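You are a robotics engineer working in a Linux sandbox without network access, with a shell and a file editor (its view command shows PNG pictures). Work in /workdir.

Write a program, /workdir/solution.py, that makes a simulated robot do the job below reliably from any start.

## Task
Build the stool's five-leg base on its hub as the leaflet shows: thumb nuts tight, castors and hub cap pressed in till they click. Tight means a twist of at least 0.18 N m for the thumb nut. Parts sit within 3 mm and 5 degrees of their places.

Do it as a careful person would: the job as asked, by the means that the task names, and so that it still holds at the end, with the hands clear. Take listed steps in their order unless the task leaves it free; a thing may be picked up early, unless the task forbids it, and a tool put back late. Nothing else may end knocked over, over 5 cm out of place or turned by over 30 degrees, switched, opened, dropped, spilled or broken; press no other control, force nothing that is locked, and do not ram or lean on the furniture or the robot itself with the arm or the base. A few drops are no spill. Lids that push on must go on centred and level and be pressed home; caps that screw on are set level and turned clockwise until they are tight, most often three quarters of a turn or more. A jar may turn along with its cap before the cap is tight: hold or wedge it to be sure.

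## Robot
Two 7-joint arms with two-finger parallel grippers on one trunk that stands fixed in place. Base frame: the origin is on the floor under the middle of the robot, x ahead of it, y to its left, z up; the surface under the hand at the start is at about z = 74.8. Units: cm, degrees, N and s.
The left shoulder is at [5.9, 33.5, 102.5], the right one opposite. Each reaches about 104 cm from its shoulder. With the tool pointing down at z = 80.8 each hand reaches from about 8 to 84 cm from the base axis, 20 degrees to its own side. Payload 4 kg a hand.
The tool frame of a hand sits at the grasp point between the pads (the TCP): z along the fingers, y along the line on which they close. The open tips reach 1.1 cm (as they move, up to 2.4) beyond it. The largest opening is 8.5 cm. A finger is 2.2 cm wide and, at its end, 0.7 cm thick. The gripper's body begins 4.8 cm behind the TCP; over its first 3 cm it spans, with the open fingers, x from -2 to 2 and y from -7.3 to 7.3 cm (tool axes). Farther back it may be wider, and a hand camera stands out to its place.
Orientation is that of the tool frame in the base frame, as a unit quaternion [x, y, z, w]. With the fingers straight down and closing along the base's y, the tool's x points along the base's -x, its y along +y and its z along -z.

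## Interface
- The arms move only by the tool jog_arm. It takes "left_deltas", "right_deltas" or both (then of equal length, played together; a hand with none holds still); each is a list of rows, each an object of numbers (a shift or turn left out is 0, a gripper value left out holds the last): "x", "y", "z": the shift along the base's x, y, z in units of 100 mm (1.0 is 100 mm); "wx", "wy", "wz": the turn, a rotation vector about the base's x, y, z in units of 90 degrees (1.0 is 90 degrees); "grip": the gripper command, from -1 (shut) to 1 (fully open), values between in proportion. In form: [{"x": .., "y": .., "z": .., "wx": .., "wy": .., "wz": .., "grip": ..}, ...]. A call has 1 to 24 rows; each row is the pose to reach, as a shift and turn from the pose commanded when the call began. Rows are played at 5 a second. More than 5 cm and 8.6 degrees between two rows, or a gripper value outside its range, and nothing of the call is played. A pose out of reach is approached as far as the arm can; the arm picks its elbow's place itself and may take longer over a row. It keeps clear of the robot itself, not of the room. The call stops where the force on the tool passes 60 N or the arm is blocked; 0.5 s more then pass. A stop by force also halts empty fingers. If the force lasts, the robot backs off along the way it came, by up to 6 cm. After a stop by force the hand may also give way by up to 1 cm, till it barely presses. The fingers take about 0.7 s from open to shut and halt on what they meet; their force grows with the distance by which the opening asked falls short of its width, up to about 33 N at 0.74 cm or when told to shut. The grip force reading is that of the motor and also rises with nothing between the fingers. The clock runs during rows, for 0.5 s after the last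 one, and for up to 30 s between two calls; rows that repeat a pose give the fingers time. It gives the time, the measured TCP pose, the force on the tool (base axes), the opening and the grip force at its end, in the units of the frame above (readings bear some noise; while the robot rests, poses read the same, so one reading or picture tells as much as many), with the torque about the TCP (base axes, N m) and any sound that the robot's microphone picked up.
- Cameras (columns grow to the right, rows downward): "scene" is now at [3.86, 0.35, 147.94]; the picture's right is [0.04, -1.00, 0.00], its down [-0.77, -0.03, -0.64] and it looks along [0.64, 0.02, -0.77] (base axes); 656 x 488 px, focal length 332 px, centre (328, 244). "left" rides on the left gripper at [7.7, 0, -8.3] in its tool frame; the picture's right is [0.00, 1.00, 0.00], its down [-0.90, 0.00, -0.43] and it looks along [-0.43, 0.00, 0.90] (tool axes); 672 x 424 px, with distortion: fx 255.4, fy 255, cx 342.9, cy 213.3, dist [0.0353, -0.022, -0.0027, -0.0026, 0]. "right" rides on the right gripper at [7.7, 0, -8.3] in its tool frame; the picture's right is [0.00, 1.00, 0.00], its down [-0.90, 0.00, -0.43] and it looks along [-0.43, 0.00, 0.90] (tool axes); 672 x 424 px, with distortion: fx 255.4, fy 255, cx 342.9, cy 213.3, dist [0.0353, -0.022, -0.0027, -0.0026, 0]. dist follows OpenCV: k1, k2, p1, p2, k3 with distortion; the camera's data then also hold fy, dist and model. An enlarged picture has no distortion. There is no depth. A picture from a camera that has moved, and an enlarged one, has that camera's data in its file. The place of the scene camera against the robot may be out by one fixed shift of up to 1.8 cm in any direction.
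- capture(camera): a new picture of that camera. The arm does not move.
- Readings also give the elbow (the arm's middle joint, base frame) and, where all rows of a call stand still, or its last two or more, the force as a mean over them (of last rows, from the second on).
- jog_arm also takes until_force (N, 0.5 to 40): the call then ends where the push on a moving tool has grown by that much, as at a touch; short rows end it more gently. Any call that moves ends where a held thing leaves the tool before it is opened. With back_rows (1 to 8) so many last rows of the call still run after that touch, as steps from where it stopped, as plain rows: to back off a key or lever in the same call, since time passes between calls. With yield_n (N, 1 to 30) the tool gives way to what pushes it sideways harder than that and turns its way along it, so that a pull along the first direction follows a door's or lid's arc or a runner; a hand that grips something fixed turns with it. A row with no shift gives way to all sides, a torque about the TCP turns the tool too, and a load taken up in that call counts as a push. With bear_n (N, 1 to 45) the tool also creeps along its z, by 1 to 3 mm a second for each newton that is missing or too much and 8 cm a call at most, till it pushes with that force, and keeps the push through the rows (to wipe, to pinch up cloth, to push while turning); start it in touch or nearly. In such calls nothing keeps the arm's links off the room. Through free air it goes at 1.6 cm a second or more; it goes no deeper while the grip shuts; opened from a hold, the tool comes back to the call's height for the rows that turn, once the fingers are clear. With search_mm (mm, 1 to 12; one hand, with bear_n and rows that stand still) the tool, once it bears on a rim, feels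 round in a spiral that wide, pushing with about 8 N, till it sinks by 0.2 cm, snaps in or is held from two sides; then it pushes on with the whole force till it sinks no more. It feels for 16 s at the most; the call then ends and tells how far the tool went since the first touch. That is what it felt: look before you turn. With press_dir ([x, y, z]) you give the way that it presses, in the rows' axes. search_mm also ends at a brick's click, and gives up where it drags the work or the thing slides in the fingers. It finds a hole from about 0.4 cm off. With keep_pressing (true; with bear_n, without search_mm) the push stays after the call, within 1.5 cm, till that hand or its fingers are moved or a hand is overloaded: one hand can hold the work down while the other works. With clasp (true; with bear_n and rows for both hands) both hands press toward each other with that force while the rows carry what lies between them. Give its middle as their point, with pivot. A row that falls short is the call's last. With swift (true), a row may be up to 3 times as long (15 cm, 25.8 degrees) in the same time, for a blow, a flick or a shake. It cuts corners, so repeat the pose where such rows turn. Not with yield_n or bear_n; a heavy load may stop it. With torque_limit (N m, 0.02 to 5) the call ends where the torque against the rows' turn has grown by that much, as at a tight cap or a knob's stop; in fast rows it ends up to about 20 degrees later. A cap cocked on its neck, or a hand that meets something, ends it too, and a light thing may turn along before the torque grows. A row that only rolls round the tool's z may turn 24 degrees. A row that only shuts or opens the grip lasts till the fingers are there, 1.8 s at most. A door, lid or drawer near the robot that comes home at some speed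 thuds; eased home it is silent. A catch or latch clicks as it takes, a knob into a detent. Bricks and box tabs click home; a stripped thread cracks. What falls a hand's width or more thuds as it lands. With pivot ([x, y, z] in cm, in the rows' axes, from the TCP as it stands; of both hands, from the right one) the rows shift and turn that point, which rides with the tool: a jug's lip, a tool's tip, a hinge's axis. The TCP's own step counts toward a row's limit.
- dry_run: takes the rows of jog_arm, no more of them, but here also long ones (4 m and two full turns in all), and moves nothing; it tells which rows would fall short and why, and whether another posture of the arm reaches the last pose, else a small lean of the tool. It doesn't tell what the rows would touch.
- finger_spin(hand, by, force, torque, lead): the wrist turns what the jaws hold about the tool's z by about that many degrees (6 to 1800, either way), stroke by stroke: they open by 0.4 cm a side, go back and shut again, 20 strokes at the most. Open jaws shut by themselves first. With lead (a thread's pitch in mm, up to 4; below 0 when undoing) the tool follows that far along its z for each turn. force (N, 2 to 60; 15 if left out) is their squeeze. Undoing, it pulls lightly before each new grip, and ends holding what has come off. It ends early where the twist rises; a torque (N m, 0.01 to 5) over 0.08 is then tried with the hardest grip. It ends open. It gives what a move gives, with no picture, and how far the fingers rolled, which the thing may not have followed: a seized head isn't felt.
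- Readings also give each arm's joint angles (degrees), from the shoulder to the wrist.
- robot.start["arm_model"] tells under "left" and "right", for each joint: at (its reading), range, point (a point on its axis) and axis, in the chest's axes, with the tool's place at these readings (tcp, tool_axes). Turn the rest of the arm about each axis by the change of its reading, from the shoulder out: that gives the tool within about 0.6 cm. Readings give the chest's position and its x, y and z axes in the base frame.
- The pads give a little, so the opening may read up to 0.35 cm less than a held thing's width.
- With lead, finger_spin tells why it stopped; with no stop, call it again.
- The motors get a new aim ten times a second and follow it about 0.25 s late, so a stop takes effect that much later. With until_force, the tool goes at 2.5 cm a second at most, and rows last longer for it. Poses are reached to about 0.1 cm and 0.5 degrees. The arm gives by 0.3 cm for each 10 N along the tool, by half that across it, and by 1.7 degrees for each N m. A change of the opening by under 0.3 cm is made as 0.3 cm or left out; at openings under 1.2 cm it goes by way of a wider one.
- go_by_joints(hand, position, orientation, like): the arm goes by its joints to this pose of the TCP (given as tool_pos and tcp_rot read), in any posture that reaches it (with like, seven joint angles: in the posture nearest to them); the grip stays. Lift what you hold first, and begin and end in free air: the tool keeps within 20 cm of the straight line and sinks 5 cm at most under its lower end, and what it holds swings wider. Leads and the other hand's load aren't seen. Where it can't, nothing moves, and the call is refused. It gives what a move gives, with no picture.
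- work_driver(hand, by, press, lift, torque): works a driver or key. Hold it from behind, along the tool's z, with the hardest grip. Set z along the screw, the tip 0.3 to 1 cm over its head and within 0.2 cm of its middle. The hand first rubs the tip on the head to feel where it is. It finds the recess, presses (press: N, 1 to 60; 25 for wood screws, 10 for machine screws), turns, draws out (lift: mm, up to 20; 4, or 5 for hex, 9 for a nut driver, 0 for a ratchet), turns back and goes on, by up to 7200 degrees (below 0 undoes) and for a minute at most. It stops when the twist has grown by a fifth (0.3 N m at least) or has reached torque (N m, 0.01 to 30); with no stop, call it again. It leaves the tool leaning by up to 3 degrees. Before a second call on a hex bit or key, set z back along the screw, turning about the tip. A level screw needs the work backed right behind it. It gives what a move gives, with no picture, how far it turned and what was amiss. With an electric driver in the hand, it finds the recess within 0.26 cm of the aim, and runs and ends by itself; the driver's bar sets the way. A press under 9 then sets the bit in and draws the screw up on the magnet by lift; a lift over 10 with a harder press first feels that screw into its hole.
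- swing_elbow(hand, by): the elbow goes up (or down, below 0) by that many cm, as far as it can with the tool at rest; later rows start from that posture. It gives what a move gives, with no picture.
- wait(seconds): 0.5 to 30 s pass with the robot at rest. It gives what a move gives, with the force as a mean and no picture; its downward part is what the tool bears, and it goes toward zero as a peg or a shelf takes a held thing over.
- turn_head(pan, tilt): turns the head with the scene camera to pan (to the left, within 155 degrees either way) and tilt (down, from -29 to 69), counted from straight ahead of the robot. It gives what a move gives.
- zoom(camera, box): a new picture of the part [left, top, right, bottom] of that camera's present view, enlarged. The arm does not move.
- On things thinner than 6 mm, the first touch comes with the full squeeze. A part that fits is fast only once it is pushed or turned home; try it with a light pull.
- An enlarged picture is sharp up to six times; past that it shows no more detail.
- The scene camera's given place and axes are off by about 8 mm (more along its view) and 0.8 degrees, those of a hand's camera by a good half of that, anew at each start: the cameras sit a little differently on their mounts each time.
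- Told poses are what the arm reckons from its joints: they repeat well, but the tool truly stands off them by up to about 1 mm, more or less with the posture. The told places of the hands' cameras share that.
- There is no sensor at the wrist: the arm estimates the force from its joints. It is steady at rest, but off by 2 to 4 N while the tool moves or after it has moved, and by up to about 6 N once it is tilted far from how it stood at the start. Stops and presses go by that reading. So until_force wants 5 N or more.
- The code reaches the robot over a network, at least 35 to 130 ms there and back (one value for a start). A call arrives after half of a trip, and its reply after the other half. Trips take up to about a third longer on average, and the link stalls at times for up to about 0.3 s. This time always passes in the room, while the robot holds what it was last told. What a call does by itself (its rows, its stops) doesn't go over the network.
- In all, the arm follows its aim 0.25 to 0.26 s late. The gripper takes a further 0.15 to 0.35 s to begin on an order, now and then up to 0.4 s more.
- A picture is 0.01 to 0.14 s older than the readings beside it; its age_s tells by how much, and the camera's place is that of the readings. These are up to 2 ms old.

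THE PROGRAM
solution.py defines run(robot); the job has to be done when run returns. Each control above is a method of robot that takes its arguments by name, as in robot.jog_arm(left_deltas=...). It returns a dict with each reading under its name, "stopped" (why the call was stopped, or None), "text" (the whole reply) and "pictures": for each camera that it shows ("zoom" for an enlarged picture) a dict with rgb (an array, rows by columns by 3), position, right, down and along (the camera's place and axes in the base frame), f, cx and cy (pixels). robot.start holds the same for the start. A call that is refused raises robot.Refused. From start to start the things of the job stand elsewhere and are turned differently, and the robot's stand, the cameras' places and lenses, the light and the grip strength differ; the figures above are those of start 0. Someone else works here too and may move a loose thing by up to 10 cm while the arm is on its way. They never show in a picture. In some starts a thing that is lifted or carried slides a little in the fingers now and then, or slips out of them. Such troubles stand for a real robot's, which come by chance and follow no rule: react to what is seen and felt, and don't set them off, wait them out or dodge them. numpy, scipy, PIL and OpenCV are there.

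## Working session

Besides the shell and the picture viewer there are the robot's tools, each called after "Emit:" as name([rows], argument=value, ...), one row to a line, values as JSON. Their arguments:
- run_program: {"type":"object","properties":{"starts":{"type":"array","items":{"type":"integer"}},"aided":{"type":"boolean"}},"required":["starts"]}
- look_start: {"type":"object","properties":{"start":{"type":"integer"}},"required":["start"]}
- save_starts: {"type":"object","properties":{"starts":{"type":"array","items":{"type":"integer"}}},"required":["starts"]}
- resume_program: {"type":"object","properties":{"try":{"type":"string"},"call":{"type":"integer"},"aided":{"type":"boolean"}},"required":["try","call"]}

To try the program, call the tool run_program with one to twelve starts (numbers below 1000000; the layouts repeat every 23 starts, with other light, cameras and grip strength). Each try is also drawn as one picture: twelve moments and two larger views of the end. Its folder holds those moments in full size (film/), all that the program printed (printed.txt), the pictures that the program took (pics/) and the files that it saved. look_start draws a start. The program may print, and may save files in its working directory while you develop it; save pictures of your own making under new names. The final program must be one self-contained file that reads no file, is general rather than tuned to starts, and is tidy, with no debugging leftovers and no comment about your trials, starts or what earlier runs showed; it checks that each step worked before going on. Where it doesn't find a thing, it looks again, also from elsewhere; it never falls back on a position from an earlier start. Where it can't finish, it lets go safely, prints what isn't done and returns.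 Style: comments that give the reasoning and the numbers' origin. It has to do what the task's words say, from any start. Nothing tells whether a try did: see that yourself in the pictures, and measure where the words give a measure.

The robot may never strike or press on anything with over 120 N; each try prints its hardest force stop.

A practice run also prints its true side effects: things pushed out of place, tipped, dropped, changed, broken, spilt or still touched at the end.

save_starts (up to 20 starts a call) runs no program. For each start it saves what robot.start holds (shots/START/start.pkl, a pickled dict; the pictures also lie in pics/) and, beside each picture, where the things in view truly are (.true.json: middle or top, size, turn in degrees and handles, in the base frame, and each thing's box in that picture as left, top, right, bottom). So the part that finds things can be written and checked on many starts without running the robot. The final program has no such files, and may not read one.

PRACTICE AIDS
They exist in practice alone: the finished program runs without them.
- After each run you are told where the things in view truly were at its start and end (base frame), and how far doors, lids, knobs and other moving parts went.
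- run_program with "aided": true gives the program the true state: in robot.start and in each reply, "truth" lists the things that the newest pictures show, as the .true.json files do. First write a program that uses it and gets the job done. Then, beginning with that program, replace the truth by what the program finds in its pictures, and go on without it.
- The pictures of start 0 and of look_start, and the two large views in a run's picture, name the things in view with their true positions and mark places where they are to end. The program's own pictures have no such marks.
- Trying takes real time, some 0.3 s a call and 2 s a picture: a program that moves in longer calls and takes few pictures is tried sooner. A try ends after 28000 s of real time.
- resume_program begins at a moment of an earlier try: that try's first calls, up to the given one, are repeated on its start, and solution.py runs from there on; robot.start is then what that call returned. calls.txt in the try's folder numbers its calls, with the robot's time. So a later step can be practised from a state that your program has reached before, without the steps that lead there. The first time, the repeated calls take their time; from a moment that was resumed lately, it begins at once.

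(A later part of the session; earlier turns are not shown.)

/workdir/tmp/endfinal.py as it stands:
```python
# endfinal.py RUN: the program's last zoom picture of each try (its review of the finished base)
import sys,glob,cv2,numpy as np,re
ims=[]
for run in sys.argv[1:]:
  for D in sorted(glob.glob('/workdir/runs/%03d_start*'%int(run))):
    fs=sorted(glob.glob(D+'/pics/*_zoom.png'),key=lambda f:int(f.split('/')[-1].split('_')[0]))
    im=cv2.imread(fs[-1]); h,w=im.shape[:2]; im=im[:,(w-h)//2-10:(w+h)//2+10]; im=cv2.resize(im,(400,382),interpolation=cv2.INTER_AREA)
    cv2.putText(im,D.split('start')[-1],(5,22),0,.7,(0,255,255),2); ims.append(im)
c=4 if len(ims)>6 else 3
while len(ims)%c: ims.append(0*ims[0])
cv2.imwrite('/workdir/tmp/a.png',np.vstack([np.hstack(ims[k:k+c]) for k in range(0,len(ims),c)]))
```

View /workdir/tmp/a.png

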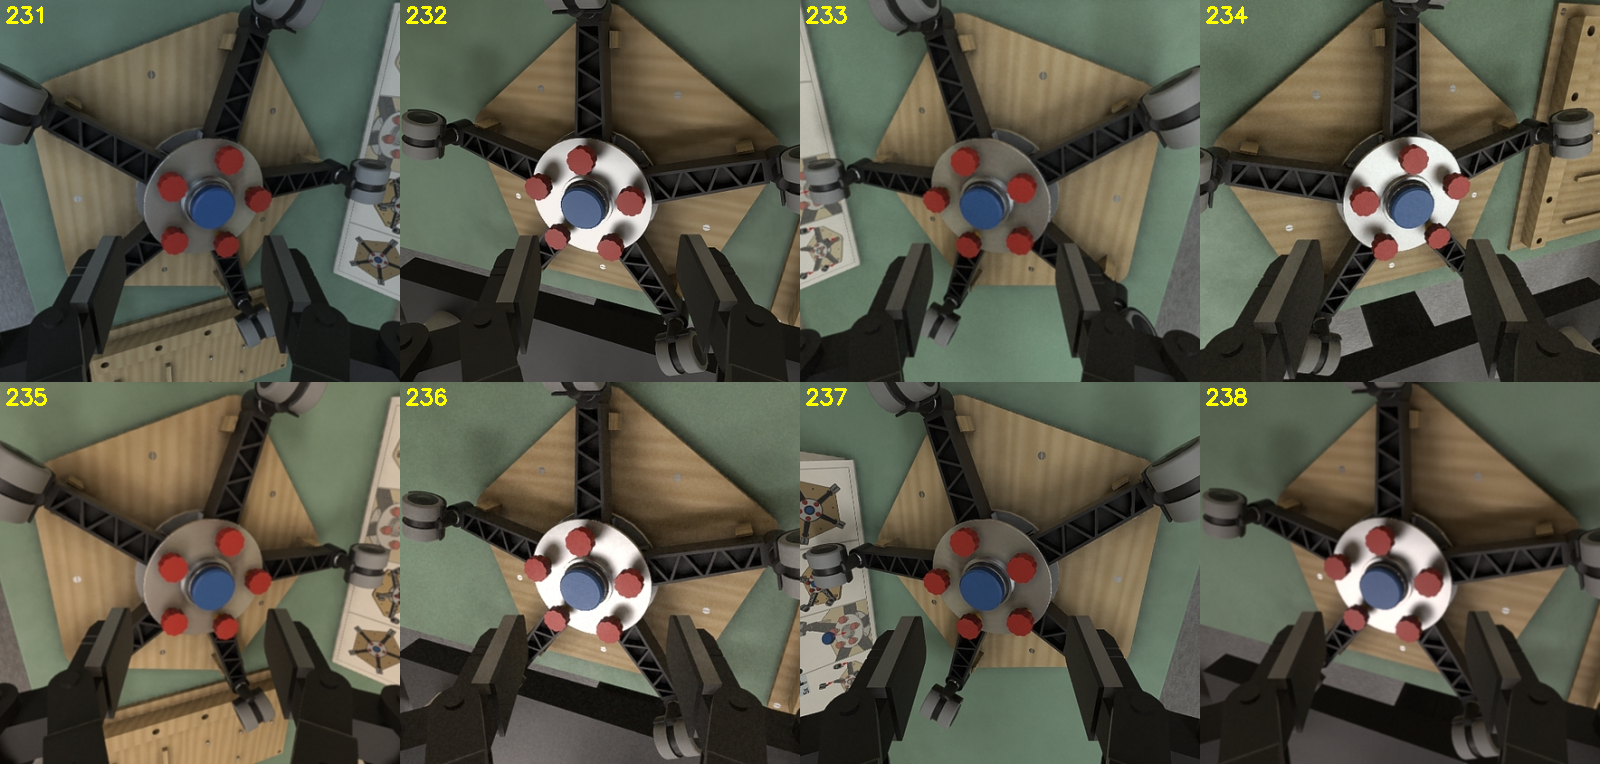

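Emit:
run_program(starts=[219,239,240,241,242,243,244,245,246,247,248,249])

```text
start 219: the program ran to its end; ended at 2620 s after 1016 calls; force stops 0; side effects: none; picture: runs/038_start219/film.png
truly, at the start (base frame, cm): stool leg middle [34.6, 38.4, 75.2], turned 90.0 degrees; stool leg middle [41.6, 27.0, 75.2], turned 79.0 degrees; stool leg middle [48.0, 30.1, 75.2], turned 90.0 degrees; stool leg middle [55.7, 25.0, 75.2], turned -95.0 degrees; stool leg middle [68.6, 33.0, 75.2], turned -176.0 degrees; clamp ring middle [41.3, -39.7, 76.2], turned -73.0 degrees; thumb nut middle [65.7, -19.5, 75.2], turned -46.0 degrees; stool castor middle [49.8, -17.8, 77.4], turned -14.0 degrees; thumb nut middle [74.4, -41.7, 75.2], turned -32.0 degrees; stool castor middle [41.8, -10.5, 77.4], turned -155.0 degrees; thumb nut middle [60.2, -22.7, 75.3], turned -134.0 degrees; stool castor middle [58.6, -5.6, 77.4], turned 148.0 degrees; thumb nut middle [36.1, -22.6, 75.2], turned 89.0 degrees; stool castor middle [56.6, -31.7, 78.1], turned 59.0 degrees; thumb nut middle [48.8, -26.0, 75.2], turned -39.0 degrees; stool castor middle [68.7, -11.3, 76.4], turned -115.0 degrees
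truly, at the end (base frame, cm): stool leg middle [61.4, -5.5, 78.8], turned 0.0 degrees; stool leg middle [53.6, 5.5, 78.8], turned 72.0 degrees; stool leg middle [40.8, -12.3, 78.8], turned -144.0 degrees; stool leg middle [40.7, 1.2, 78.8], turned 144.0 degrees; stool leg middle [53.5, -16.4, 78.8], turned -72.0 degrees; clamp ring middle [50.0, -5.4, 80.6], turned -18.0 degrees; thumb nut middle [51.6, -10.4, 81.6], turned 174.0 degrees; stool castor middle [56.0, -24.1, 81.4], turned -73.0 degrees; thumb nut middle [51.6, -0.5, 81.6], turned -147.0 degrees; stool castor middle [69.5, -5.5, 81.4], turned 1.0 degrees; thumb nut middle [45.8, -2.4, 81.6], turned -138.0 degrees; stool castor middle [56.0, 13.2, 81.4], turned 72.0 degrees; thumb nut middle [45.8, -8.5, 81.6], turned 43.0 degrees; stool castor middle [34.1, 6.0, 81.4], turned 144.0 degrees; thumb nut middle [55.2, -5.5, 81.6], turned -73.0 degrees; stool castor middle [34.2, -17.0, 81.4], turned -144.0 degrees
the castor doesn't go in; it is set down to be taken anew
The base is built.

start 239: the program ran to its end; ended at 2328 s after 889 calls; force stops 0; side effects: none; picture: runs/038_start239/film.png
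truly, at the start (base frame, cm): stool leg middle [38.9, 22.8, 75.2], turned -84.0 degrees; stool leg middle [45.2, 28.8, 75.2], turned 89.0 degrees; stool leg middle [53.2, 30.6, 75.2], turned -96.0 degrees; stool leg middle [64.7, 37.0, 75.2], turned -62.0 degrees; stool leg middle [74.4, 29.2, 75.2], turned 84.0 degrees; clamp ring middle [46.2, -38.0, 76.2], turned -70.0 degrees; thumb nut middle [84.2, -32.7, 75.2], turned -9.0 degrees; stool castor middle [44.4, -23.7, 78.1], turned -41.0 degrees; thumb nut middle [75.6, -18.0, 75.2], turned -25.0 degrees; stool castor middle [64.7, -10.6, 77.4], turned 87.0 degrees; thumb nut middle [67.3, -17.9, 75.2], turned 111.0 degrees; stool castor middle [79.5, -46.4, 76.2], turned 38.0 degrees; thumb nut middle [60.6, -28.3, 76.0], turned -98.0 degrees; stool castor middle [54.6, -9.1, 77.4], turned 52.0 degrees; thumb nut middle [68.7, -39.2, 76.0], turned 141.0 degrees; stool castor middle [66.3, -1.2, 77.4], turned 51.0 degrees
truly, at the end (base frame, cm): stool leg middle [58.6, -11.3, 78.8], turned -72.0 degrees; stool leg middle [58.5, 10.4, 78.8], turned 72.0 degrees; stool leg middle [45.8, 6.3, 78.8], turned 144.0 degrees; stool leg middle [45.8, -7.2, 78.8], turned -144.0 degrees; stool leg middle [66.5, -0.5, 78.8], turned 0.0 degrees; clamp ring middle [55.0, -0.4, 80.6], turned -90.0 degrees; thumb nut middle [50.8, 2.6, 81.6], turned -99.0 degrees; stool castor middle [61.1, -19.1, 81.4], turned -72.0 degrees; thumb nut middle [56.6, 4.5, 81.6], turned -40.0 degrees; stool castor middle [39.2, 11.0, 81.4], turned 144.0 degrees; thumb nut middle [56.6, -5.4, 81.6], turned 102.0 degrees; stool castor middle [74.6, -0.5, 81.4], turned 1.0 degrees; thumb nut middle [60.2, -0.5, 81.6], turned -144.0 degrees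; stool castor middle [39.2, -12.0, 81.4], turned -144.0 degrees; thumb nut middle [50.8, -3.5, 81.6], turned -120.0 degrees; stool castor middle [61.0, 18.1, 81.4], turned 72.0 degrees
The base is built.

start 240: the program ran to its end; ended at 2558 s after 995 calls; force stops 0; side effects: none; picture: runs/038_start240/film.png
truly, at the start (base frame, cm): stool leg middle [43.3, 27.9, 75.2], turned -90.0 degrees; stool leg middle [50.2, 33.9, 75.2], turned -102.0 degrees; stool leg middle [54.6, 19.3, 75.2], turned -3.0 degrees; stool leg middle [62.6, 32.2, 75.2], turned 73.0 degrees; stool leg middle [82.7, 39.7, 75.2], turned 8.0 degrees; clamp ring middle [51.6, -35.9, 76.2], turned -64.0 degrees; thumb nut middle [47.7, -15.7, 75.2], turned 152.0 degrees; stool castor middle [49.7, 7.5, 77.4], turned 104.0 degrees; thumb nut middle [70.5, -14.1, 75.2], turned 107.0 degrees; stool castor middle [67.2, -37.4, 77.0], turned 34.0 degrees; thumb nut middle [81.4, -22.3, 75.2], turned -88.0 degrees; stool castor middle [58.5, -9.2, 77.4], turned 53.0 degrees; thumb nut middle [86.2, -35.5, 75.2], turned 37.0 degrees; stool castor middle [48.9, -1.9, 77.4], turned -152.0 degrees; thumb nut middle [67.3, -28.9, 76.0], turned 160.0 degrees; stool castor middle [67.6, -20.9, 76.9], turned -116.0 degrees
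truly, at the end (base frame, cm): stool leg middle [50.8, -7.2, 78.8], turned -144.0 degrees; stool leg middle [71.5, -0.5, 78.8], turned 0.0 degrees; stool leg middle [63.5, 10.5, 78.8], turned 72.0 degrees; stool leg middle [50.8, 6.2, 78.8], turned 144.0 degrees; stool leg middle [63.5, -11.4, 78.8], turned -72.0 degrees; clamp ring middle [60.0, -0.4, 80.6], turned 126.0 degrees; thumb nut middle [65.2, -0.5, 81.6], turned 98.0 degrees; stool castor middle [66.0, 18.2, 81.4], turned 73.0 degrees; thumb nut middle [55.8, -3.5, 81.6], turned -132.0 degrees; stool castor middle [79.6, -0.5, 81.4], turned 0.0 degrees; thumb nut middle [55.8, 2.6, 81.6], turned -52.0 degrees; stool castor middle [44.2, -12.0, 81.4], turned -144.0 degrees; thumb nut middle [61.6, 4.5, 81.6], turned 60.0 degrees; stool castor middle [44.2, 11.0, 81.4], turned 144.0 degrees; thumb nut middle [61.6, -5.4, 81.6], turned 74.0 degrees; stool castor middle [66.0, -19.2, 81.4], turned -73.0 degrees
The base is built.

start 241: the program ran to its end; ended at 2504 s after 955 calls; force stops 0; side effects: none; picture: runs/038_start241/film.png
truly, at the start (base frame, cm): stool leg middle [45.0, 24.3, 75.2], turned -100.0 degrees; stool leg middle [53.2, 40.6, 75.2], turned -104.0 degrees; stool leg middle [60.3, 30.3, 75.2], turned -92.0 degrees; stool leg middle [78.6, 19.7, 75.2], turned -79.0 degrees; stool leg middle [67.7, 28.7, 75.2], turned -98.0 degrees; clamp ring middle [51.6, -37.1, 76.2], turned -71.0 degrees; thumb nut middle [76.3, -30.4, 76.0], turned -41.0 degrees; stool castor middle [63.7, -11.1, 77.4], turned -153.0 degrees; thumb nut middle [82.0, -49.5, 75.2], turned 54.0 degrees; stool castor middle [44.3, -6.7, 77.4], turned 122.0 degrees; thumb nut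 middle [47.5, -18.8, 75.2], turned -80.0 degrees; stool castor middle [77.3, -5.4, 76.2], turned 84.0 degrees; thumb nut middle [70.4, -33.8, 76.0], turned -139.0 degrees; stool castor middle [66.4, -20.9, 76.9], turned -128.0 degrees; thumb nut middle [68.0, -40.4, 76.0], turned 123.0 degrees; stool castor middle [69.3, 2.7, 77.4], turned -19.0 degrees
truly, at the end (base frame, cm): stool leg middle [50.7, 6.3, 78.8], turned 144.0 degrees; stool leg middle [71.5, -0.5, 78.8], turned 0.0 degrees; stool leg middle [50.7, -7.2, 78.8], turned -144.0 degrees; stool leg middle [63.6, -11.5, 78.8], turned -72.0 degrees; stool leg middle [63.6, 10.5, 78.8], turned 72.0 degrees; clamp ring middle [60.0, -0.5, 80.6], turned -18.0 degrees; thumb nut middle [61.6, 4.5, 81.6], turned 80.0 degrees; stool castor middle [44.1, 11.0, 81.4], turned 144.0 degrees; thumb nut middle [65.2, -0.5, 81.6], turned -59.0 degrees; stool castor middle [79.6, -0.5, 81.4], turned -1.0 degrees; thumb nut middle [55.8, -3.5, 81.6], turned 169.0 degrees; stool castor middle [66.1, 18.2, 81.4], turned 73.0 degrees; thumb nut middle [61.6, -5.4, 81.6], turned -103.0 degrees; stool castor middle [66.1, -19.2, 81.4], turned -72.0 degrees; thumb nut middle [55.8, 2.6, 81.6], turned 153.0 degrees; stool castor middle [44.2, -12.0, 81.4], turned -144.0 degrees
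the castor doesn't go in; it is set down to be taken anew
a part slipped out of the fingers
The base is built.

start 242: the program ran to its end; ended at 2319 s after 856 calls; force stops 0; side effects: none; picture: runs/038_start242/film.png
truly, at the start (base frame, cm): stool leg middle [34.6, 38.4, 75.2], turned 90.0 degrees; stool leg middle [41.6, 27.0, 75.2], turned 79.0 degrees; stool leg middle [48.0, 30.1, 75.2], turned 90.0 degrees; stool leg middle [55.7, 25.0, 75.2], turned -95.0 degrees; stool leg middle [68.6, 33.0, 75.2], turned -176.0 degrees; clamp ring middle [41.3, -39.7, 76.2], turned -73.0 degrees; thumb nut middle [65.7, -19.5, 75.2], turned -46.0 degrees; stool castor middle [49.8, -17.8, 77.4], turned -14.0 degrees; thumb nut middle [74.4, -41.7, 75.2], turned -32.0 degrees; stool castor middle [41.8, -10.5, 77.4], turned -155.0 degrees; thumb nut middle [60.2, -22.7, 75.3], turned -134.0 degrees; stool castor middle [58.6, -5.6, 77.4], turned 148.0 degrees; thumb nut middle [36.1, -22.6, 75.2], turned 89.0 degrees; stool castor middle [56.6, -31.7, 78.1], turned 59.0 degrees; thumb nut middle [48.8, -26.0, 75.2], turned -39.0 degrees; stool castor middle [68.7, -11.3, 76.4], turned -115.0 degrees
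truly, at the end (base frame, cm): stool leg middle [61.5, -5.5, 78.8], turned 0.0 degrees; stool leg middle [53.6, 5.4, 78.8], turned 72.0 degrees; stool leg middle [40.8, 1.2, 78.8], turned 144.0 degrees; stool leg middle [40.8, -12.3, 78.8], turned -144.0 degrees; stool leg middle [53.6, -16.4, 78.8], turned -72.0 degrees; clamp ring middle [50.0, -5.6, 80.6], turned -90.0 degrees; thumb nut middle [51.6, -10.4, 81.6], turned -159.0 degrees; stool castor middle [34.2, 6.0, 81.4], turned 144.0 degrees; thumb nut middle [51.6, -0.5, 81.6], turned -15.0 degrees; stool castor middle [56.0, -24.2, 81.4], turned -71.0 degrees; thumb nut middle [55.2, -5.5, 81.6], turned -8.0 degrees; stool castor middle [56.1, 13.1, 81.4], turned 73.0 degrees; thumb nut middle [45.8, -2.4, 81.6], turned 105.0 degrees; stool castor middle [69.6, -5.4, 81.4], turned 0.0 degrees; thumb nut middle [45.8, -8.5, 81.6], turned 129.0 degrees; stool castor middle [34.2, -17.0, 81.4], turned -144.0 degrees
The base is built.

start 243: the program ran to its end; ended at 2170 s after 800 calls; force stops 0; side effects: none; picture: runs/038_start243/film.png
truly, at the start (base frame, cm): stool leg middle [31.8, 37.7, 75.2], turned 102.0 degrees; stool leg middle [32.0, 18.8, 75.2], turned -89.0 degrees; stool leg middle [39.7, 20.3, 75.2], turned -86.0 degrees; stool leg middle [60.0, 28.6, 75.2], turned -167.0 degrees; stool leg middle [54.5, 13.2, 75.2], turned 160.0 degrees; clamp ring middle [34.9, -42.2, 76.2], turned -75.0 degrees; thumb nut middle [56.7, -12.4, 75.2], turned 170.0 degrees; stool castor middle [52.8, -34.3, 77.0], turned -128.0 degrees; thumb nut middle [27.3, -25.9, 75.2], turned -6.0 degrees; stool castor middle [46.1, -14.2, 77.4], turned 81.0 degrees; thumb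 nut middle [46.9, -32.8, 76.0], turned -36.0 degrees; stool castor middle [27.6, -20.8, 76.5], turned -162.0 degrees; thumb nut middle [72.0, -38.6, 75.2], turned -73.0 degrees; stool castor middle [35.7, -23.9, 76.2], turned 89.0 degrees; thumb nut middle [50.9, -53.5, 75.2], turned 99.0 degrees; stool castor middle [62.0, 2.3, 76.2], turned 56.0 degrees
truly, at the end (base frame, cm): stool leg middle [51.5, -5.5, 78.8], turned 0.0 degrees; stool leg middle [30.8, 1.3, 78.8], turned 144.0 degrees; stool leg middle [30.8, -12.2, 78.8], turned -144.0 degrees; stool leg middle [43.6, -16.5, 78.8], turned -72.0 degrees; stool leg middle [43.6, 5.4, 78.8], turned 72.0 degrees; clamp ring middle [40.0, -5.5, 80.6], turned -90.0 degrees; thumb nut middle [45.2, -5.5, 81.6], turned 152.0 degrees; stool castor middle [59.6, -5.5, 81.4], turned 0.0 degrees; thumb nut middle [41.6, -10.4, 81.6], turned -33.0 degrees; stool castor middle [24.2, -16.9, 81.4], turned -145.0 degrees; thumb nut middle [35.8, -8.6, 81.6], turned -156.0 degrees; stool castor middle [24.2, 6.0, 81.4], turned 144.0 degrees; thumb nut middle [41.6, -0.6, 81.6], turned 49.0 degrees; stool castor middle [46.1, 13.1, 81.4], turned 72.0 degrees; thumb nut middle [35.8, -2.4, 81.6], turned -7.0 degrees; stool castor middle [46.0, -24.2, 81.4], turned -73.0 degrees
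The base is built.

start 244: the program ran to its end; ended at 2374 s after 843 calls; force stops 0; side effects: none; picture: runs/038_start244/film.png
truly, at the start (base frame, cm): stool leg middle [37.1, 43.9, 75.2], turned -94.0 degrees; stool leg middle [43.8, 43.2, 75.2], turned -93.0 degrees; stool leg middle [49.7, 42.3, 75.2], turned -92.0 degrees; stool leg middle [64.5, 45.3, 75.2], turned -106.0 degrees; stool leg middle [52.0, 30.7, 75.2], turned -177.0 degrees; clamp ring middle [41.0, -24.8, 76.2], turned -65.0 degrees; thumb nut middle [76.5, -26.1, 75.2], turned 38.0 degrees; stool castor middle [34.7, -9.6, 76.5], turned -62.0 degrees; thumb nut middle [62.0, -3.5, 75.2], turned 104.0 degrees; stool castor middle [53.7, -0.7, 77.4], turned -150.0 degrees; thumb nut middle [69.0, -6.2, 75.2], turned 17.0 degrees; stool castor middle [58.2, -40.3, 76.2], turned 38.0 degrees; thumb nut middle [58.1, -9.7, 75.1], turned -154.0 degrees; stool castor middle [66.8, 19.8, 76.8], turned 141.0 degrees; thumb nut middle [68.5, 0.3, 75.2], turned -67.0 degrees; stool castor middle [63.5, -19.8, 77.0], turned 122.0 degrees
truly, at the end (base frame, cm): stool leg middle [40.7, 2.8, 78.8], turned -144.0 degrees; stool leg middle [53.6, 20.4, 78.8], turned 72.0 degrees; stool leg middle [40.7, 16.3, 78.8], turned 144.0 degrees; stool leg middle [61.4, 9.5, 78.8], turned 0.0 degrees; stool leg middle [53.5, -1.4, 78.8], turned -72.0 degrees; clamp ring middle [50.0, 9.5, 80.6], turned -90.0 degrees; thumb nut middle [51.6, 14.4, 81.6], turned -97.0 degrees; stool castor middle [56.1, 28.1, 81.4], turned 72.0 degrees; thumb nut middle [51.6, 4.6, 81.6], turned 134.0 degrees; stool castor middle [34.2, 21.1, 81.4], turned 144.0 degrees; thumb nut middle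 [45.8, 12.6, 81.6], turned 38.0 degrees; stool castor middle [56.1, -9.1, 81.4], turned -72.0 degrees; thumb nut middle [45.8, 6.4, 81.6], turned -40.0 degrees; stool castor middle [69.5, 9.5, 81.4], turned 0.0 degrees; thumb nut middle [55.2, 9.5, 81.6], turned 28.0 degrees; stool castor middle [34.2, -2.0, 81.4], turned -144.0 degrees
The base is built.

start 245: the program ran to its end; ended at 2280 s after 827 calls; force stops 0; side effects: none; picture: runs/038_start245/film.png
truly, at the start (base frame, cm): stool leg middle [73.9, 48.4, 75.2], turned -58.0 degrees; stool leg middle [42.4, 42.7, 75.2], turned 30.0 degrees; stool leg middle [47.9, 31.0, 75.2], turned 8.0 degrees; stool leg middle [61.3, 50.4, 75.2], turned -95.0 degrees; stool leg middle [70.3, 30.3, 75.2], turned -28.0 degrees; clamp ring middle [46.6, -27.4, 76.2], turned -77.0 degrees; thumb nut middle [58.0, -26.4, 76.0], turned -15.0 degrees; stool castor middle [72.2, -3.0, 76.2], turned 18.0 degrees; thumb nut middle [68.6, -25.6, 76.0], turned 76.0 degrees; stool castor middle [53.7, -4.9, 77.4], turned 22.0 degrees; thumb nut middle [55.6, -39.4, 75.2], turned -122.0 degrees; stool castor middle [37.2, -11.7, 76.2], turned -94.0 degrees; thumb nut middle [79.8, -24.4, 75.2], turned 153.0 degrees; stool castor middle [62.1, 17.0, 77.4], turned 157.0 degrees; thumb nut middle [45.7, -8.1, 75.2], turned 137.0 degrees; stool castor middle [77.3, -16.4, 76.2], turned -23.0 degrees
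truly, at the end (base frame, cm): stool leg middle [58.6, -1.4, 78.8], turned -72.0 degrees; stool leg middle [45.7, 2.8, 78.8], turned -144.0 degrees; stool leg middle [58.6, 20.4, 78.8], turned 72.0 degrees; stool leg middle [45.8, 16.2, 78.8], turned 144.0 degrees; stool leg middle [66.5, 9.5, 78.8], turned 0.0 degrees; clamp ring middle [55.0, 9.5, 80.6], turned -18.0 degrees; thumb nut middle [56.6, 4.6, 81.6], turned -26.0 degrees; stool castor middle [61.1, 28.1, 81.4], turned 72.0 degrees; thumb nut middle [50.8, 12.6, 81.6], turned -38.0 degrees; stool castor middle [61.1, -9.1, 81.4], turned -73.0 degrees; thumb nut middle [60.2, 9.5, 81.6], turned 113.0 degrees; stool castor middle [39.2, -2.0, 81.4], turned -146.0 degrees; thumb nut middle [56.6, 14.4, 81.6], turned 128.0 degrees; stool castor middle [39.2, 21.0, 81.4], turned 144.0 degrees; thumb nut middle [50.8, 6.4, 81.6], turned 76.0 degrees; stool castor middle [74.6, 9.4, 81.4], turned 0.0 degrees
a part slipped out of the fingers
The base is built.

start 246: the program ran to its end; ended at 2317 s after 884 calls; force stops 0; side effects: none; picture: runs/038_start246/film.png
truly, at the start (base frame, cm): stool leg middle [39.0, 43.5, 75.2], turned -87.0 degrees; stool leg middle [47.7, 46.8, 75.2], turned -106.0 degrees; stool leg middle [53.6, 28.8, 75.2], turned -156.0 degrees; stool leg middle [59.6, 44.9, 75.2], turned -57.0 degrees; stool leg middle [75.6, 49.9, 75.2], turned 48.0 degrees; clamp ring middle [54.8, -26.8, 76.1], turned -67.0 degrees; thumb nut middle [58.2, -11.9, 76.0], turned -165.0 degrees; stool castor middle [45.5, 12.4, 77.4], turned 159.0 degrees; thumb nut middle [69.7, -29.6, 76.0], turned -22.0 degrees; stool castor middle [57.7, -1.0, 77.4], turned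 99.0 degrees; thumb nut middle [67.3, -17.9, 76.0], turned -45.0 degrees; stool castor middle [40.8, -9.1, 76.2], turned -121.0 degrees; thumb nut middle [91.2, -31.8, 75.2], turned -142.0 degrees; stool castor middle [71.2, -4.8, 76.2], turned -27.0 degrees; thumb nut middle [81.5, -19.2, 75.2], turned 33.0 degrees; stool castor middle [77.2, -27.4, 76.4], turned -56.0 degrees
truly, at the end (base frame, cm): stool leg middle [45.7, 2.8, 78.8], turned -144.0 degrees; stool leg middle [45.8, 16.2, 78.8], turned 144.0 degrees; stool leg middle [58.6, -1.4, 78.8], turned -72.0 degrees; stool leg middle [58.6, 20.4, 78.8], turned 72.0 degrees; stool leg middle [66.5, 9.5, 78.8], turned 0.0 degrees; clamp ring middle [55.0, 9.6, 80.6], turned 126.0 degrees; thumb nut middle [50.8, 6.5, 81.6], turned 126.0 degrees; stool castor middle [39.2, 21.0, 81.4], turned 144.0 degrees; thumb nut middle [50.8, 12.6, 81.6], turned -170.0 degrees; stool castor middle [61.1, 28.1, 81.4], turned 72.0 degrees; thumb nut middle [56.6, 4.6, 81.6], turned 106.0 degrees; stool castor middle [61.1, -9.1, 81.4], turned -71.0 degrees; thumb nut middle [60.2, 9.5, 81.6], turned -70.0 degrees; stool castor middle [74.6, 9.5, 81.4], turned 0.0 degrees; thumb nut middle [56.6, 14.5, 81.6], turned 12.0 degrees; stool castor middle [39.1, -2.0, 81.4], turned -145.0 degrees
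a part slipped out of the fingers
The base is built.

start 247: the program ran to its end; ended at 2154 s after 797 calls; force stops 0; side effects: none; picture: runs/038_start247/film.png
truly, at the start (base frame, cm): stool leg middle [58.1, -25.7, 75.2], turned -44.0 degrees; stool leg middle [92.6, -28.2, 75.2], turned 34.0 degrees; stool leg middle [68.0, -18.8, 75.2], turned -106.0 degrees; stool leg middle [89.6, -17.5, 75.2], turned 39.0 degrees; stool leg middle [83.1, -36.7, 75.2], turned 142.0 degrees; clamp ring middle [25.2, -66.3, 76.0], turned -130.0 degrees; thumb nut middle [38.2, -70.6, 76.0], turned -25.0 degrees; stool castor middle [34.3, -56.3, 76.8], turned 159.0 degrees; stool castor middle [41.8, -45.4, 77.4], turned 102.0 degrees; thumb nut middle [27.8, -48.7, 75.2], turned 55.0 degrees; stool castor middle [45.2, -80.4, 77.0], turned 158.0 degrees; thumb nut middle [60.7, -69.3, 75.2], turned 165.0 degrees; stool castor middle [55.0, -64.7, 76.6], turned 137.0 degrees; thumb nut middle [25.6, -94.4, 75.2], turned -143.0 degrees; stool castor middle [52.6, -70.3, 76.2], turned 21.0 degrees; hub cap middle [39.9, -88.5, 75.4], turned -130.0 degrees
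truly, at the end (base frame, cm): stool leg middle [50.9, -34.9, 78.8], turned 99.0 degrees; stool leg middle [60.7, -54.4, 78.8], turned -45.0 degrees; stool leg middle [41.3, -44.5, 78.8], turned 171.0 degrees; stool leg middle [63.0, -41.1, 78.8], turned 27.0 degrees; stool leg middle [47.5, -56.6, 78.8], turned -117.0 degrees; clamp ring middle [52.6, -46.3, 80.6], turned -135.0 degrees; thumb nut middle [50.3, -51.0, 81.6], turned -121.0 degrees; stool castor middle [49.7, -26.9, 81.4], turned 99.0 degrees; thumb nut middle [47.5, -45.5, 81.6], turned 116.0 degrees; stool castor middle [43.8, -63.8, 81.4], turned -117.0 degrees; thumb nut middle [57.3, -44.0, 81.6], turned 13.0 degrees; stool castor middle [33.3, -43.2, 81.4], turned 171.0 degrees; thumb nut middle [56.3, -50.0, 81.6], turned -126.0 degrees; stool castor middle [70.2, -37.5, 81.4], turned 27.0 degrees; thumb nut middle [51.9, -41.2, 81.6], turned -159.0 degrees; stool castor middle [66.5, -60.1, 81.4], turned -45.0 degrees
The base is built.

start 248: the program ran to its end; ended at 2155 s after 776 calls; force stops 0; side effects: none; picture: runs/038_start248/film.png
truly, at the start (base frame, cm): stool leg middle [70.0, 38.8, 75.2], turned 93.0 degrees; stool leg middle [33.4, 37.7, 75.2], turned 117.0 degrees; stool leg middle [43.8, 31.5, 75.2], turned -97.0 degrees; stool leg middle [56.4, 15.0, 75.2], turned -61.0 degrees; stool leg middle [56.1, 33.6, 75.2], turned -155.0 degrees; clamp ring middle [44.5, -33.5, 76.1], turned -92.0 degrees; thumb nut middle [70.8, -40.7, 75.2], turned -159.0 degrees; stool castor middle [35.4, -19.9, 76.5], turned 47.0 degrees; thumb nut middle [62.4, -14.3, 75.2], turned 83.0 degrees; stool castor middle [72.3, -29.9, 76.2], turned -48.0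 degrees; thumb nut middle [27.0, -15.1, 75.2], turned 59.0 degrees; stool castor middle [62.3, -8.6, 76.5], turned -166.0 degrees; thumb nut middle [59.9, -19.0, 75.2], turned -69.0 degrees; stool castor middle [37.1, -8.0, 77.4], turned -54.0 degrees; thumb nut middle [54.9, -18.4, 75.2], turned -170.0 degrees; stool castor middle [61.0, -29.9, 77.0], turned 46.0 degrees
truly, at the end (base frame, cm): stool leg middle [48.5, 10.4, 78.8], turned 72.0 degrees; stool leg middle [56.5, -0.5, 78.8], turned 0.0 degrees; stool leg middle [35.7, 6.3, 78.8], turned 144.0 degrees; stool leg middle [48.5, -11.4, 78.8], turned -72.0 degrees; stool leg middle [35.7, -7.2, 78.8], turned -144.0 degrees; clamp ring middle [45.0, -0.4, 80.6], turned -90.0 degrees; thumb nut middle [46.6, 4.5, 81.6], turned 97.0 degrees; stool castor middle [29.2, -12.0, 81.4], turned -144.0 degrees; thumb nut middle [46.6, -5.4, 81.6], turned 77.0 degrees; stool castor middle [51.0, 18.1, 81.4], turned 72.0 degrees; thumb nut middle [40.8, 2.6, 81.6], turned -11.0 degrees; stool castor middle [29.2, 11.1, 81.4], turned 142.0 degrees; thumb nut middle [50.2, -0.5, 81.6], turned 163.0 degrees; stool castor middle [51.0, -19.1, 81.4], turned -72.0 degrees; thumb nut middle [40.8, -3.5, 81.6], turned -145.0 degrees; stool castor middle [64.6, -0.5, 81.4], turned 0.0 degrees
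The base is built.

start 249: the program ran to its end; ended at 2533 s after 964 calls; force stops 0; side effects: none; picture: runs/038_start249/film.png
truly, at the start (base frame, cm): stool leg middle [42.5, 39.3, 75.2], turned -87.0 degrees; stool leg middle [49.7, 49.6, 75.2], turned -90.0 degrees; stool leg middle [54.9, 47.3, 75.2], turned -92.0 degrees; stool leg middle [62.4, 42.0, 75.2], turned -77.0 degrees; stool leg middle [73.2, 43.7, 75.2], turned -116.0 degrees; clamp ring middle [46.4, -20.5, 76.2], turned -66.0 degrees; thumb nut middle [46.3, -1.3, 75.2], turned 16.0 degrees; stool castor middle [47.5, 8.1, 77.4], turned 66.0 degrees; thumb nut middle [61.4, -35.1, 75.2], turned 75.0 degrees; stool castor middle [82.3, -18.0, 76.2], turned 68.0 degrees; thumb nut middle [66.1, -1.8, 75.2], turned 130.0 degrees; stool castor middle [44.7, 20.1, 77.4], turned 73.0 degrees; thumb nut middle [62.8, -13.6, 76.0], turned 143.0 degrees; stool castor middle [64.0, 9.2, 77.4], turned 56.0 degrees; thumb nut middle [78.0, 4.5, 75.2], turned -104.0 degrees; stool castor middle [51.4, -4.5, 76.5], turned 102.0 degrees
truly, at the end (base frame, cm): stool leg middle [58.6, 25.3, 78.8], turned 72.0 degrees; stool leg middle [45.7, 7.7, 78.8], turned -144.0 degrees; stool leg middle [66.5, 14.4, 78.8], turned 0.0 degrees; stool leg middle [45.7, 21.2, 78.8], turned 144.0 degrees; stool leg middle [58.6, 3.5, 78.8], turned -72.0 degrees; clamp ring middle [55.1, 14.5, 80.6], turned -90.0 degrees; thumb nut middle [50.8, 11.4, 81.6], turned 39.0 degrees; stool castor middle [61.1, -4.2, 81.4], turned -72.0 degrees; thumb nut middle [60.2, 14.5, 81.6], turned 99.0 degrees; stool castor middle [74.6, 14.4, 81.4], turned -1.0 degrees; thumb nut middle [50.8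, 17.6, 81.6], turned -15.0 degrees; stool castor middle [61.1, 33.0, 81.4], turned 72.0 degrees; thumb nut middle [56.6, 9.6, 81.6], turned 144.0 degrees; stool castor middle [39.1, 26.0, 81.4], turned 144.0 degrees; thumb nut middle [56.6, 19.4, 81.6], turned 105.0 degrees; stool castor middle [39.2, 3.0, 81.4], turned -143.0 degrees
a part slipped out of the fingers
The base is built.
```

```bash
cd /workdir; python tmp/endfinal.py 38; grep -H "" runs/03[678]_start*/printed.txt | grep -v built; md5sum solution.py tmp/final_036.py; grep -nE "open\(|pickle|truth|start [0-9]|_log|TODO|trial" solution.py; ls runs/038_start241
```

```text
runs/036_start223/printed.txt:a part slipped out of the fingers
runs/036_start226/printed.txt:the castor doesn't sit in the fingers as it should; it is set down to be taken anew
runs/037_start231/printed.txt:a part slipped out of the fingers
runs/037_start234/printed.txt:the left arm fell short of a pose
runs/037_start237/printed.txt:a part slipped out of the fingers
runs/037_start238/printed.txt:a part slipped out of the fingers
runs/038_start219/printed.txt:the castor doesn't go in; it is set down to be taken anew
runs/038_start241/printed.txt:the castor doesn't go in; it is set down to be taken anew
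runs/038_start241/printed.txt:a part slipped out of the fingers
runs/038_start245/printed.txt:a part slipped out of the fingers
runs/038_start246/printed.txt:a part slipped out of the fingers
runs/038_start249/printed.txt:a part slipped out of the fingers
8b10941c791242920f7a686b2be0e8b0  solution.py
8b10941c791242920f7a686b2be0e8b0  tmp/final_036.py
calls.txt
film
film.png
pics
printed.txt
solution.py
```

View /workdir/tmp/a.png

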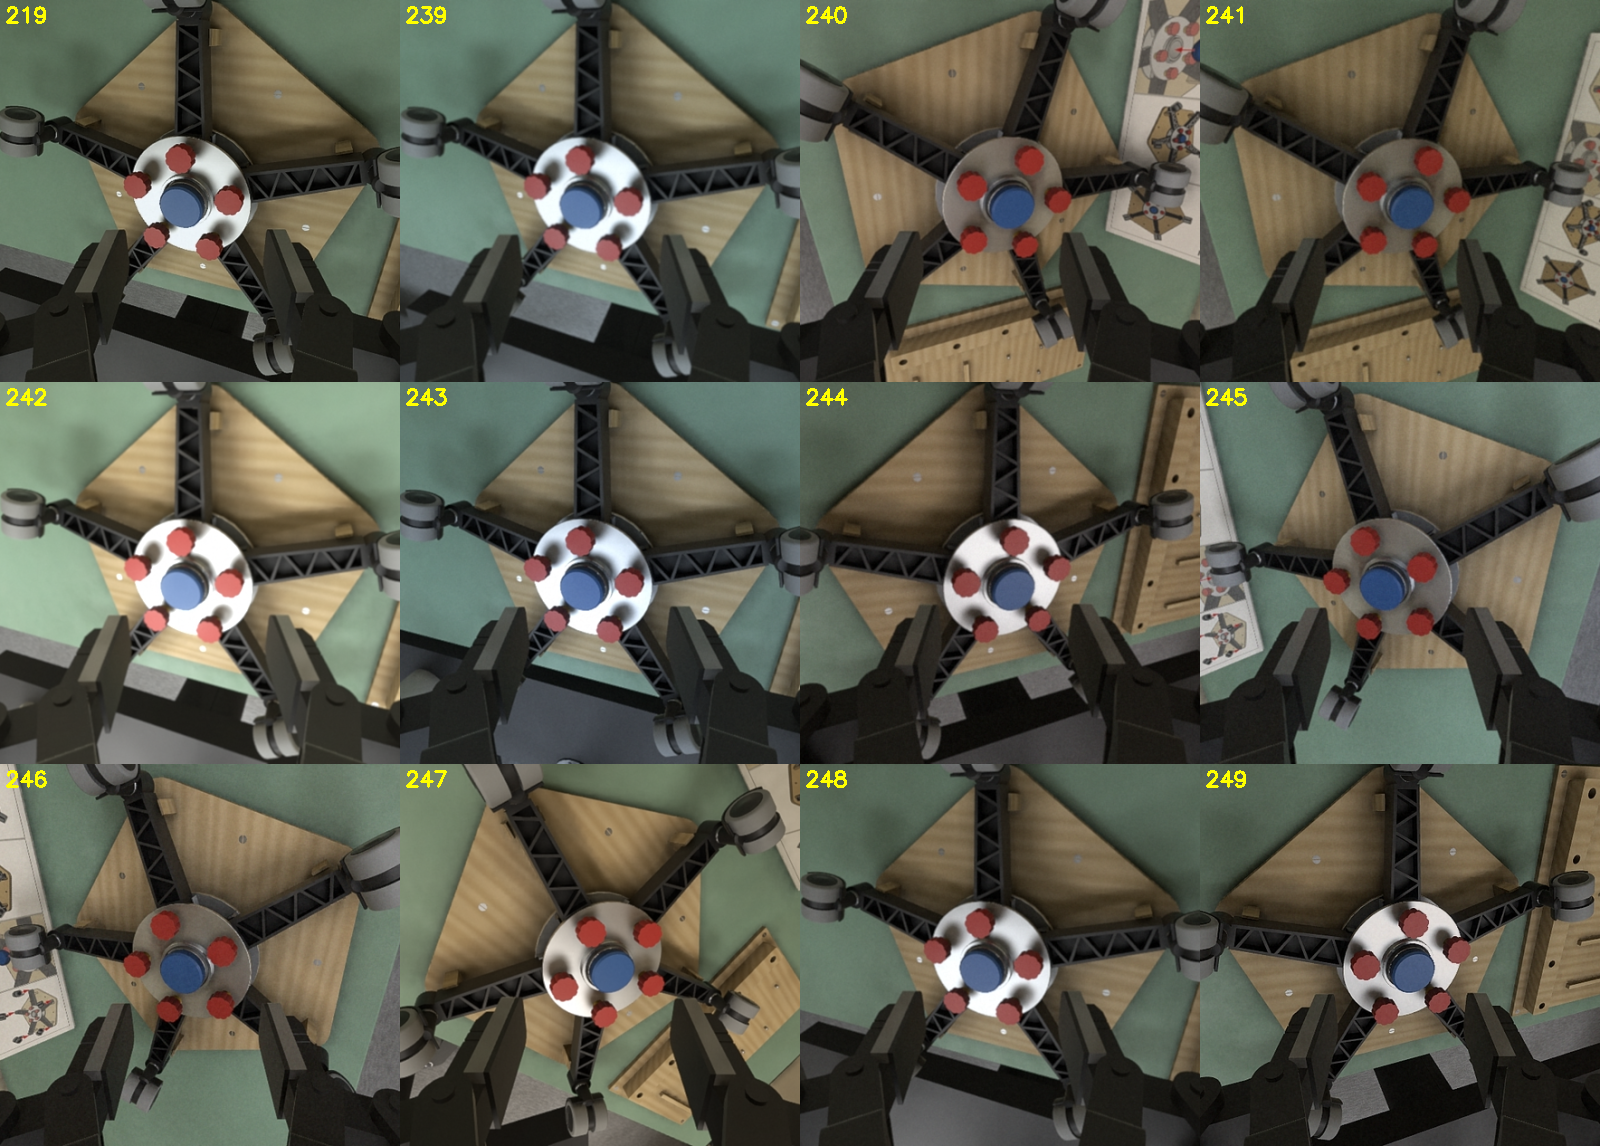

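View /workdir/runs/038_start241/film.png

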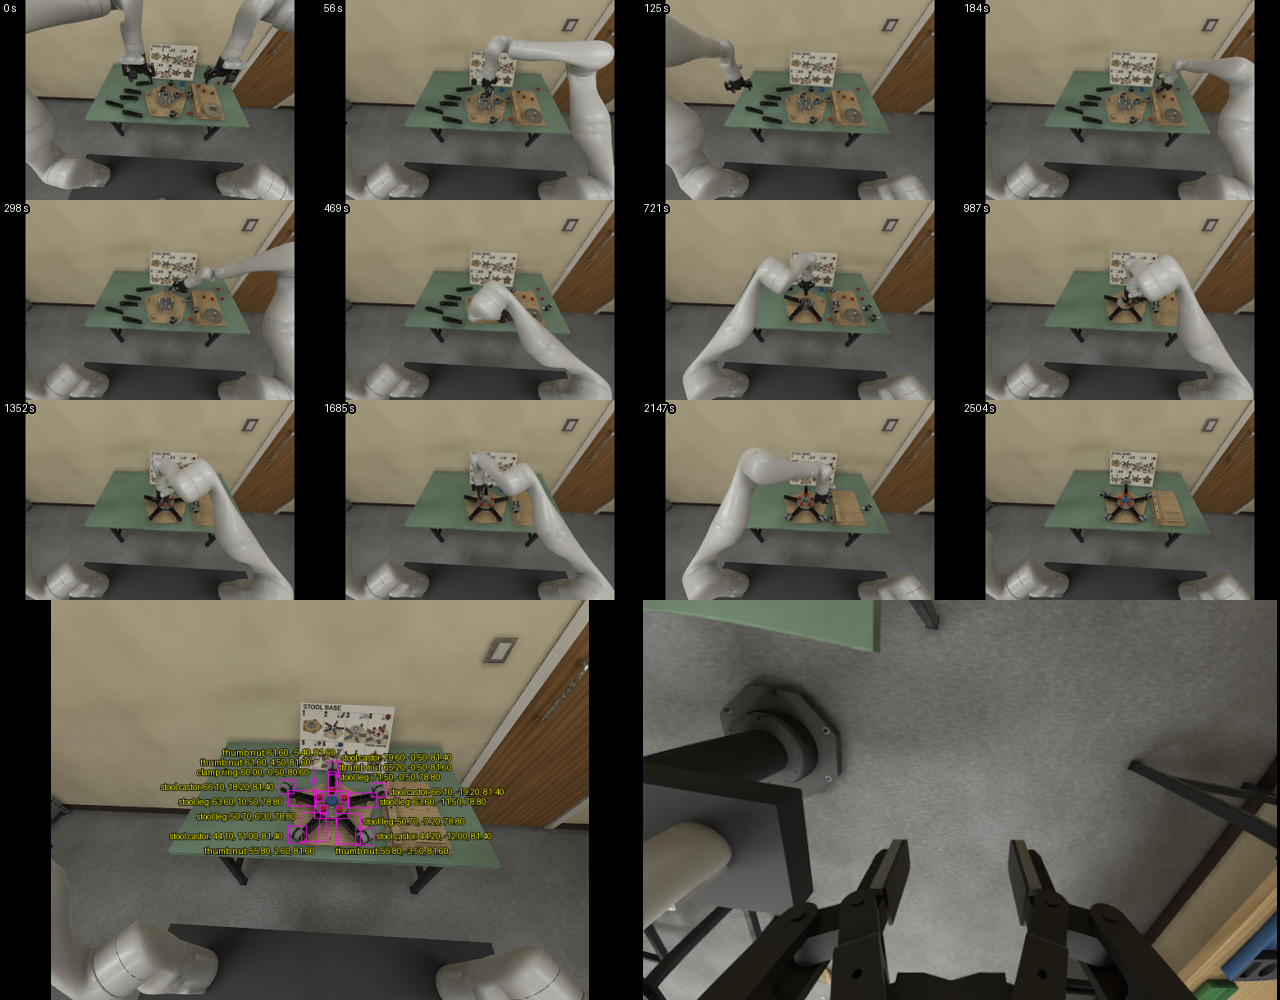

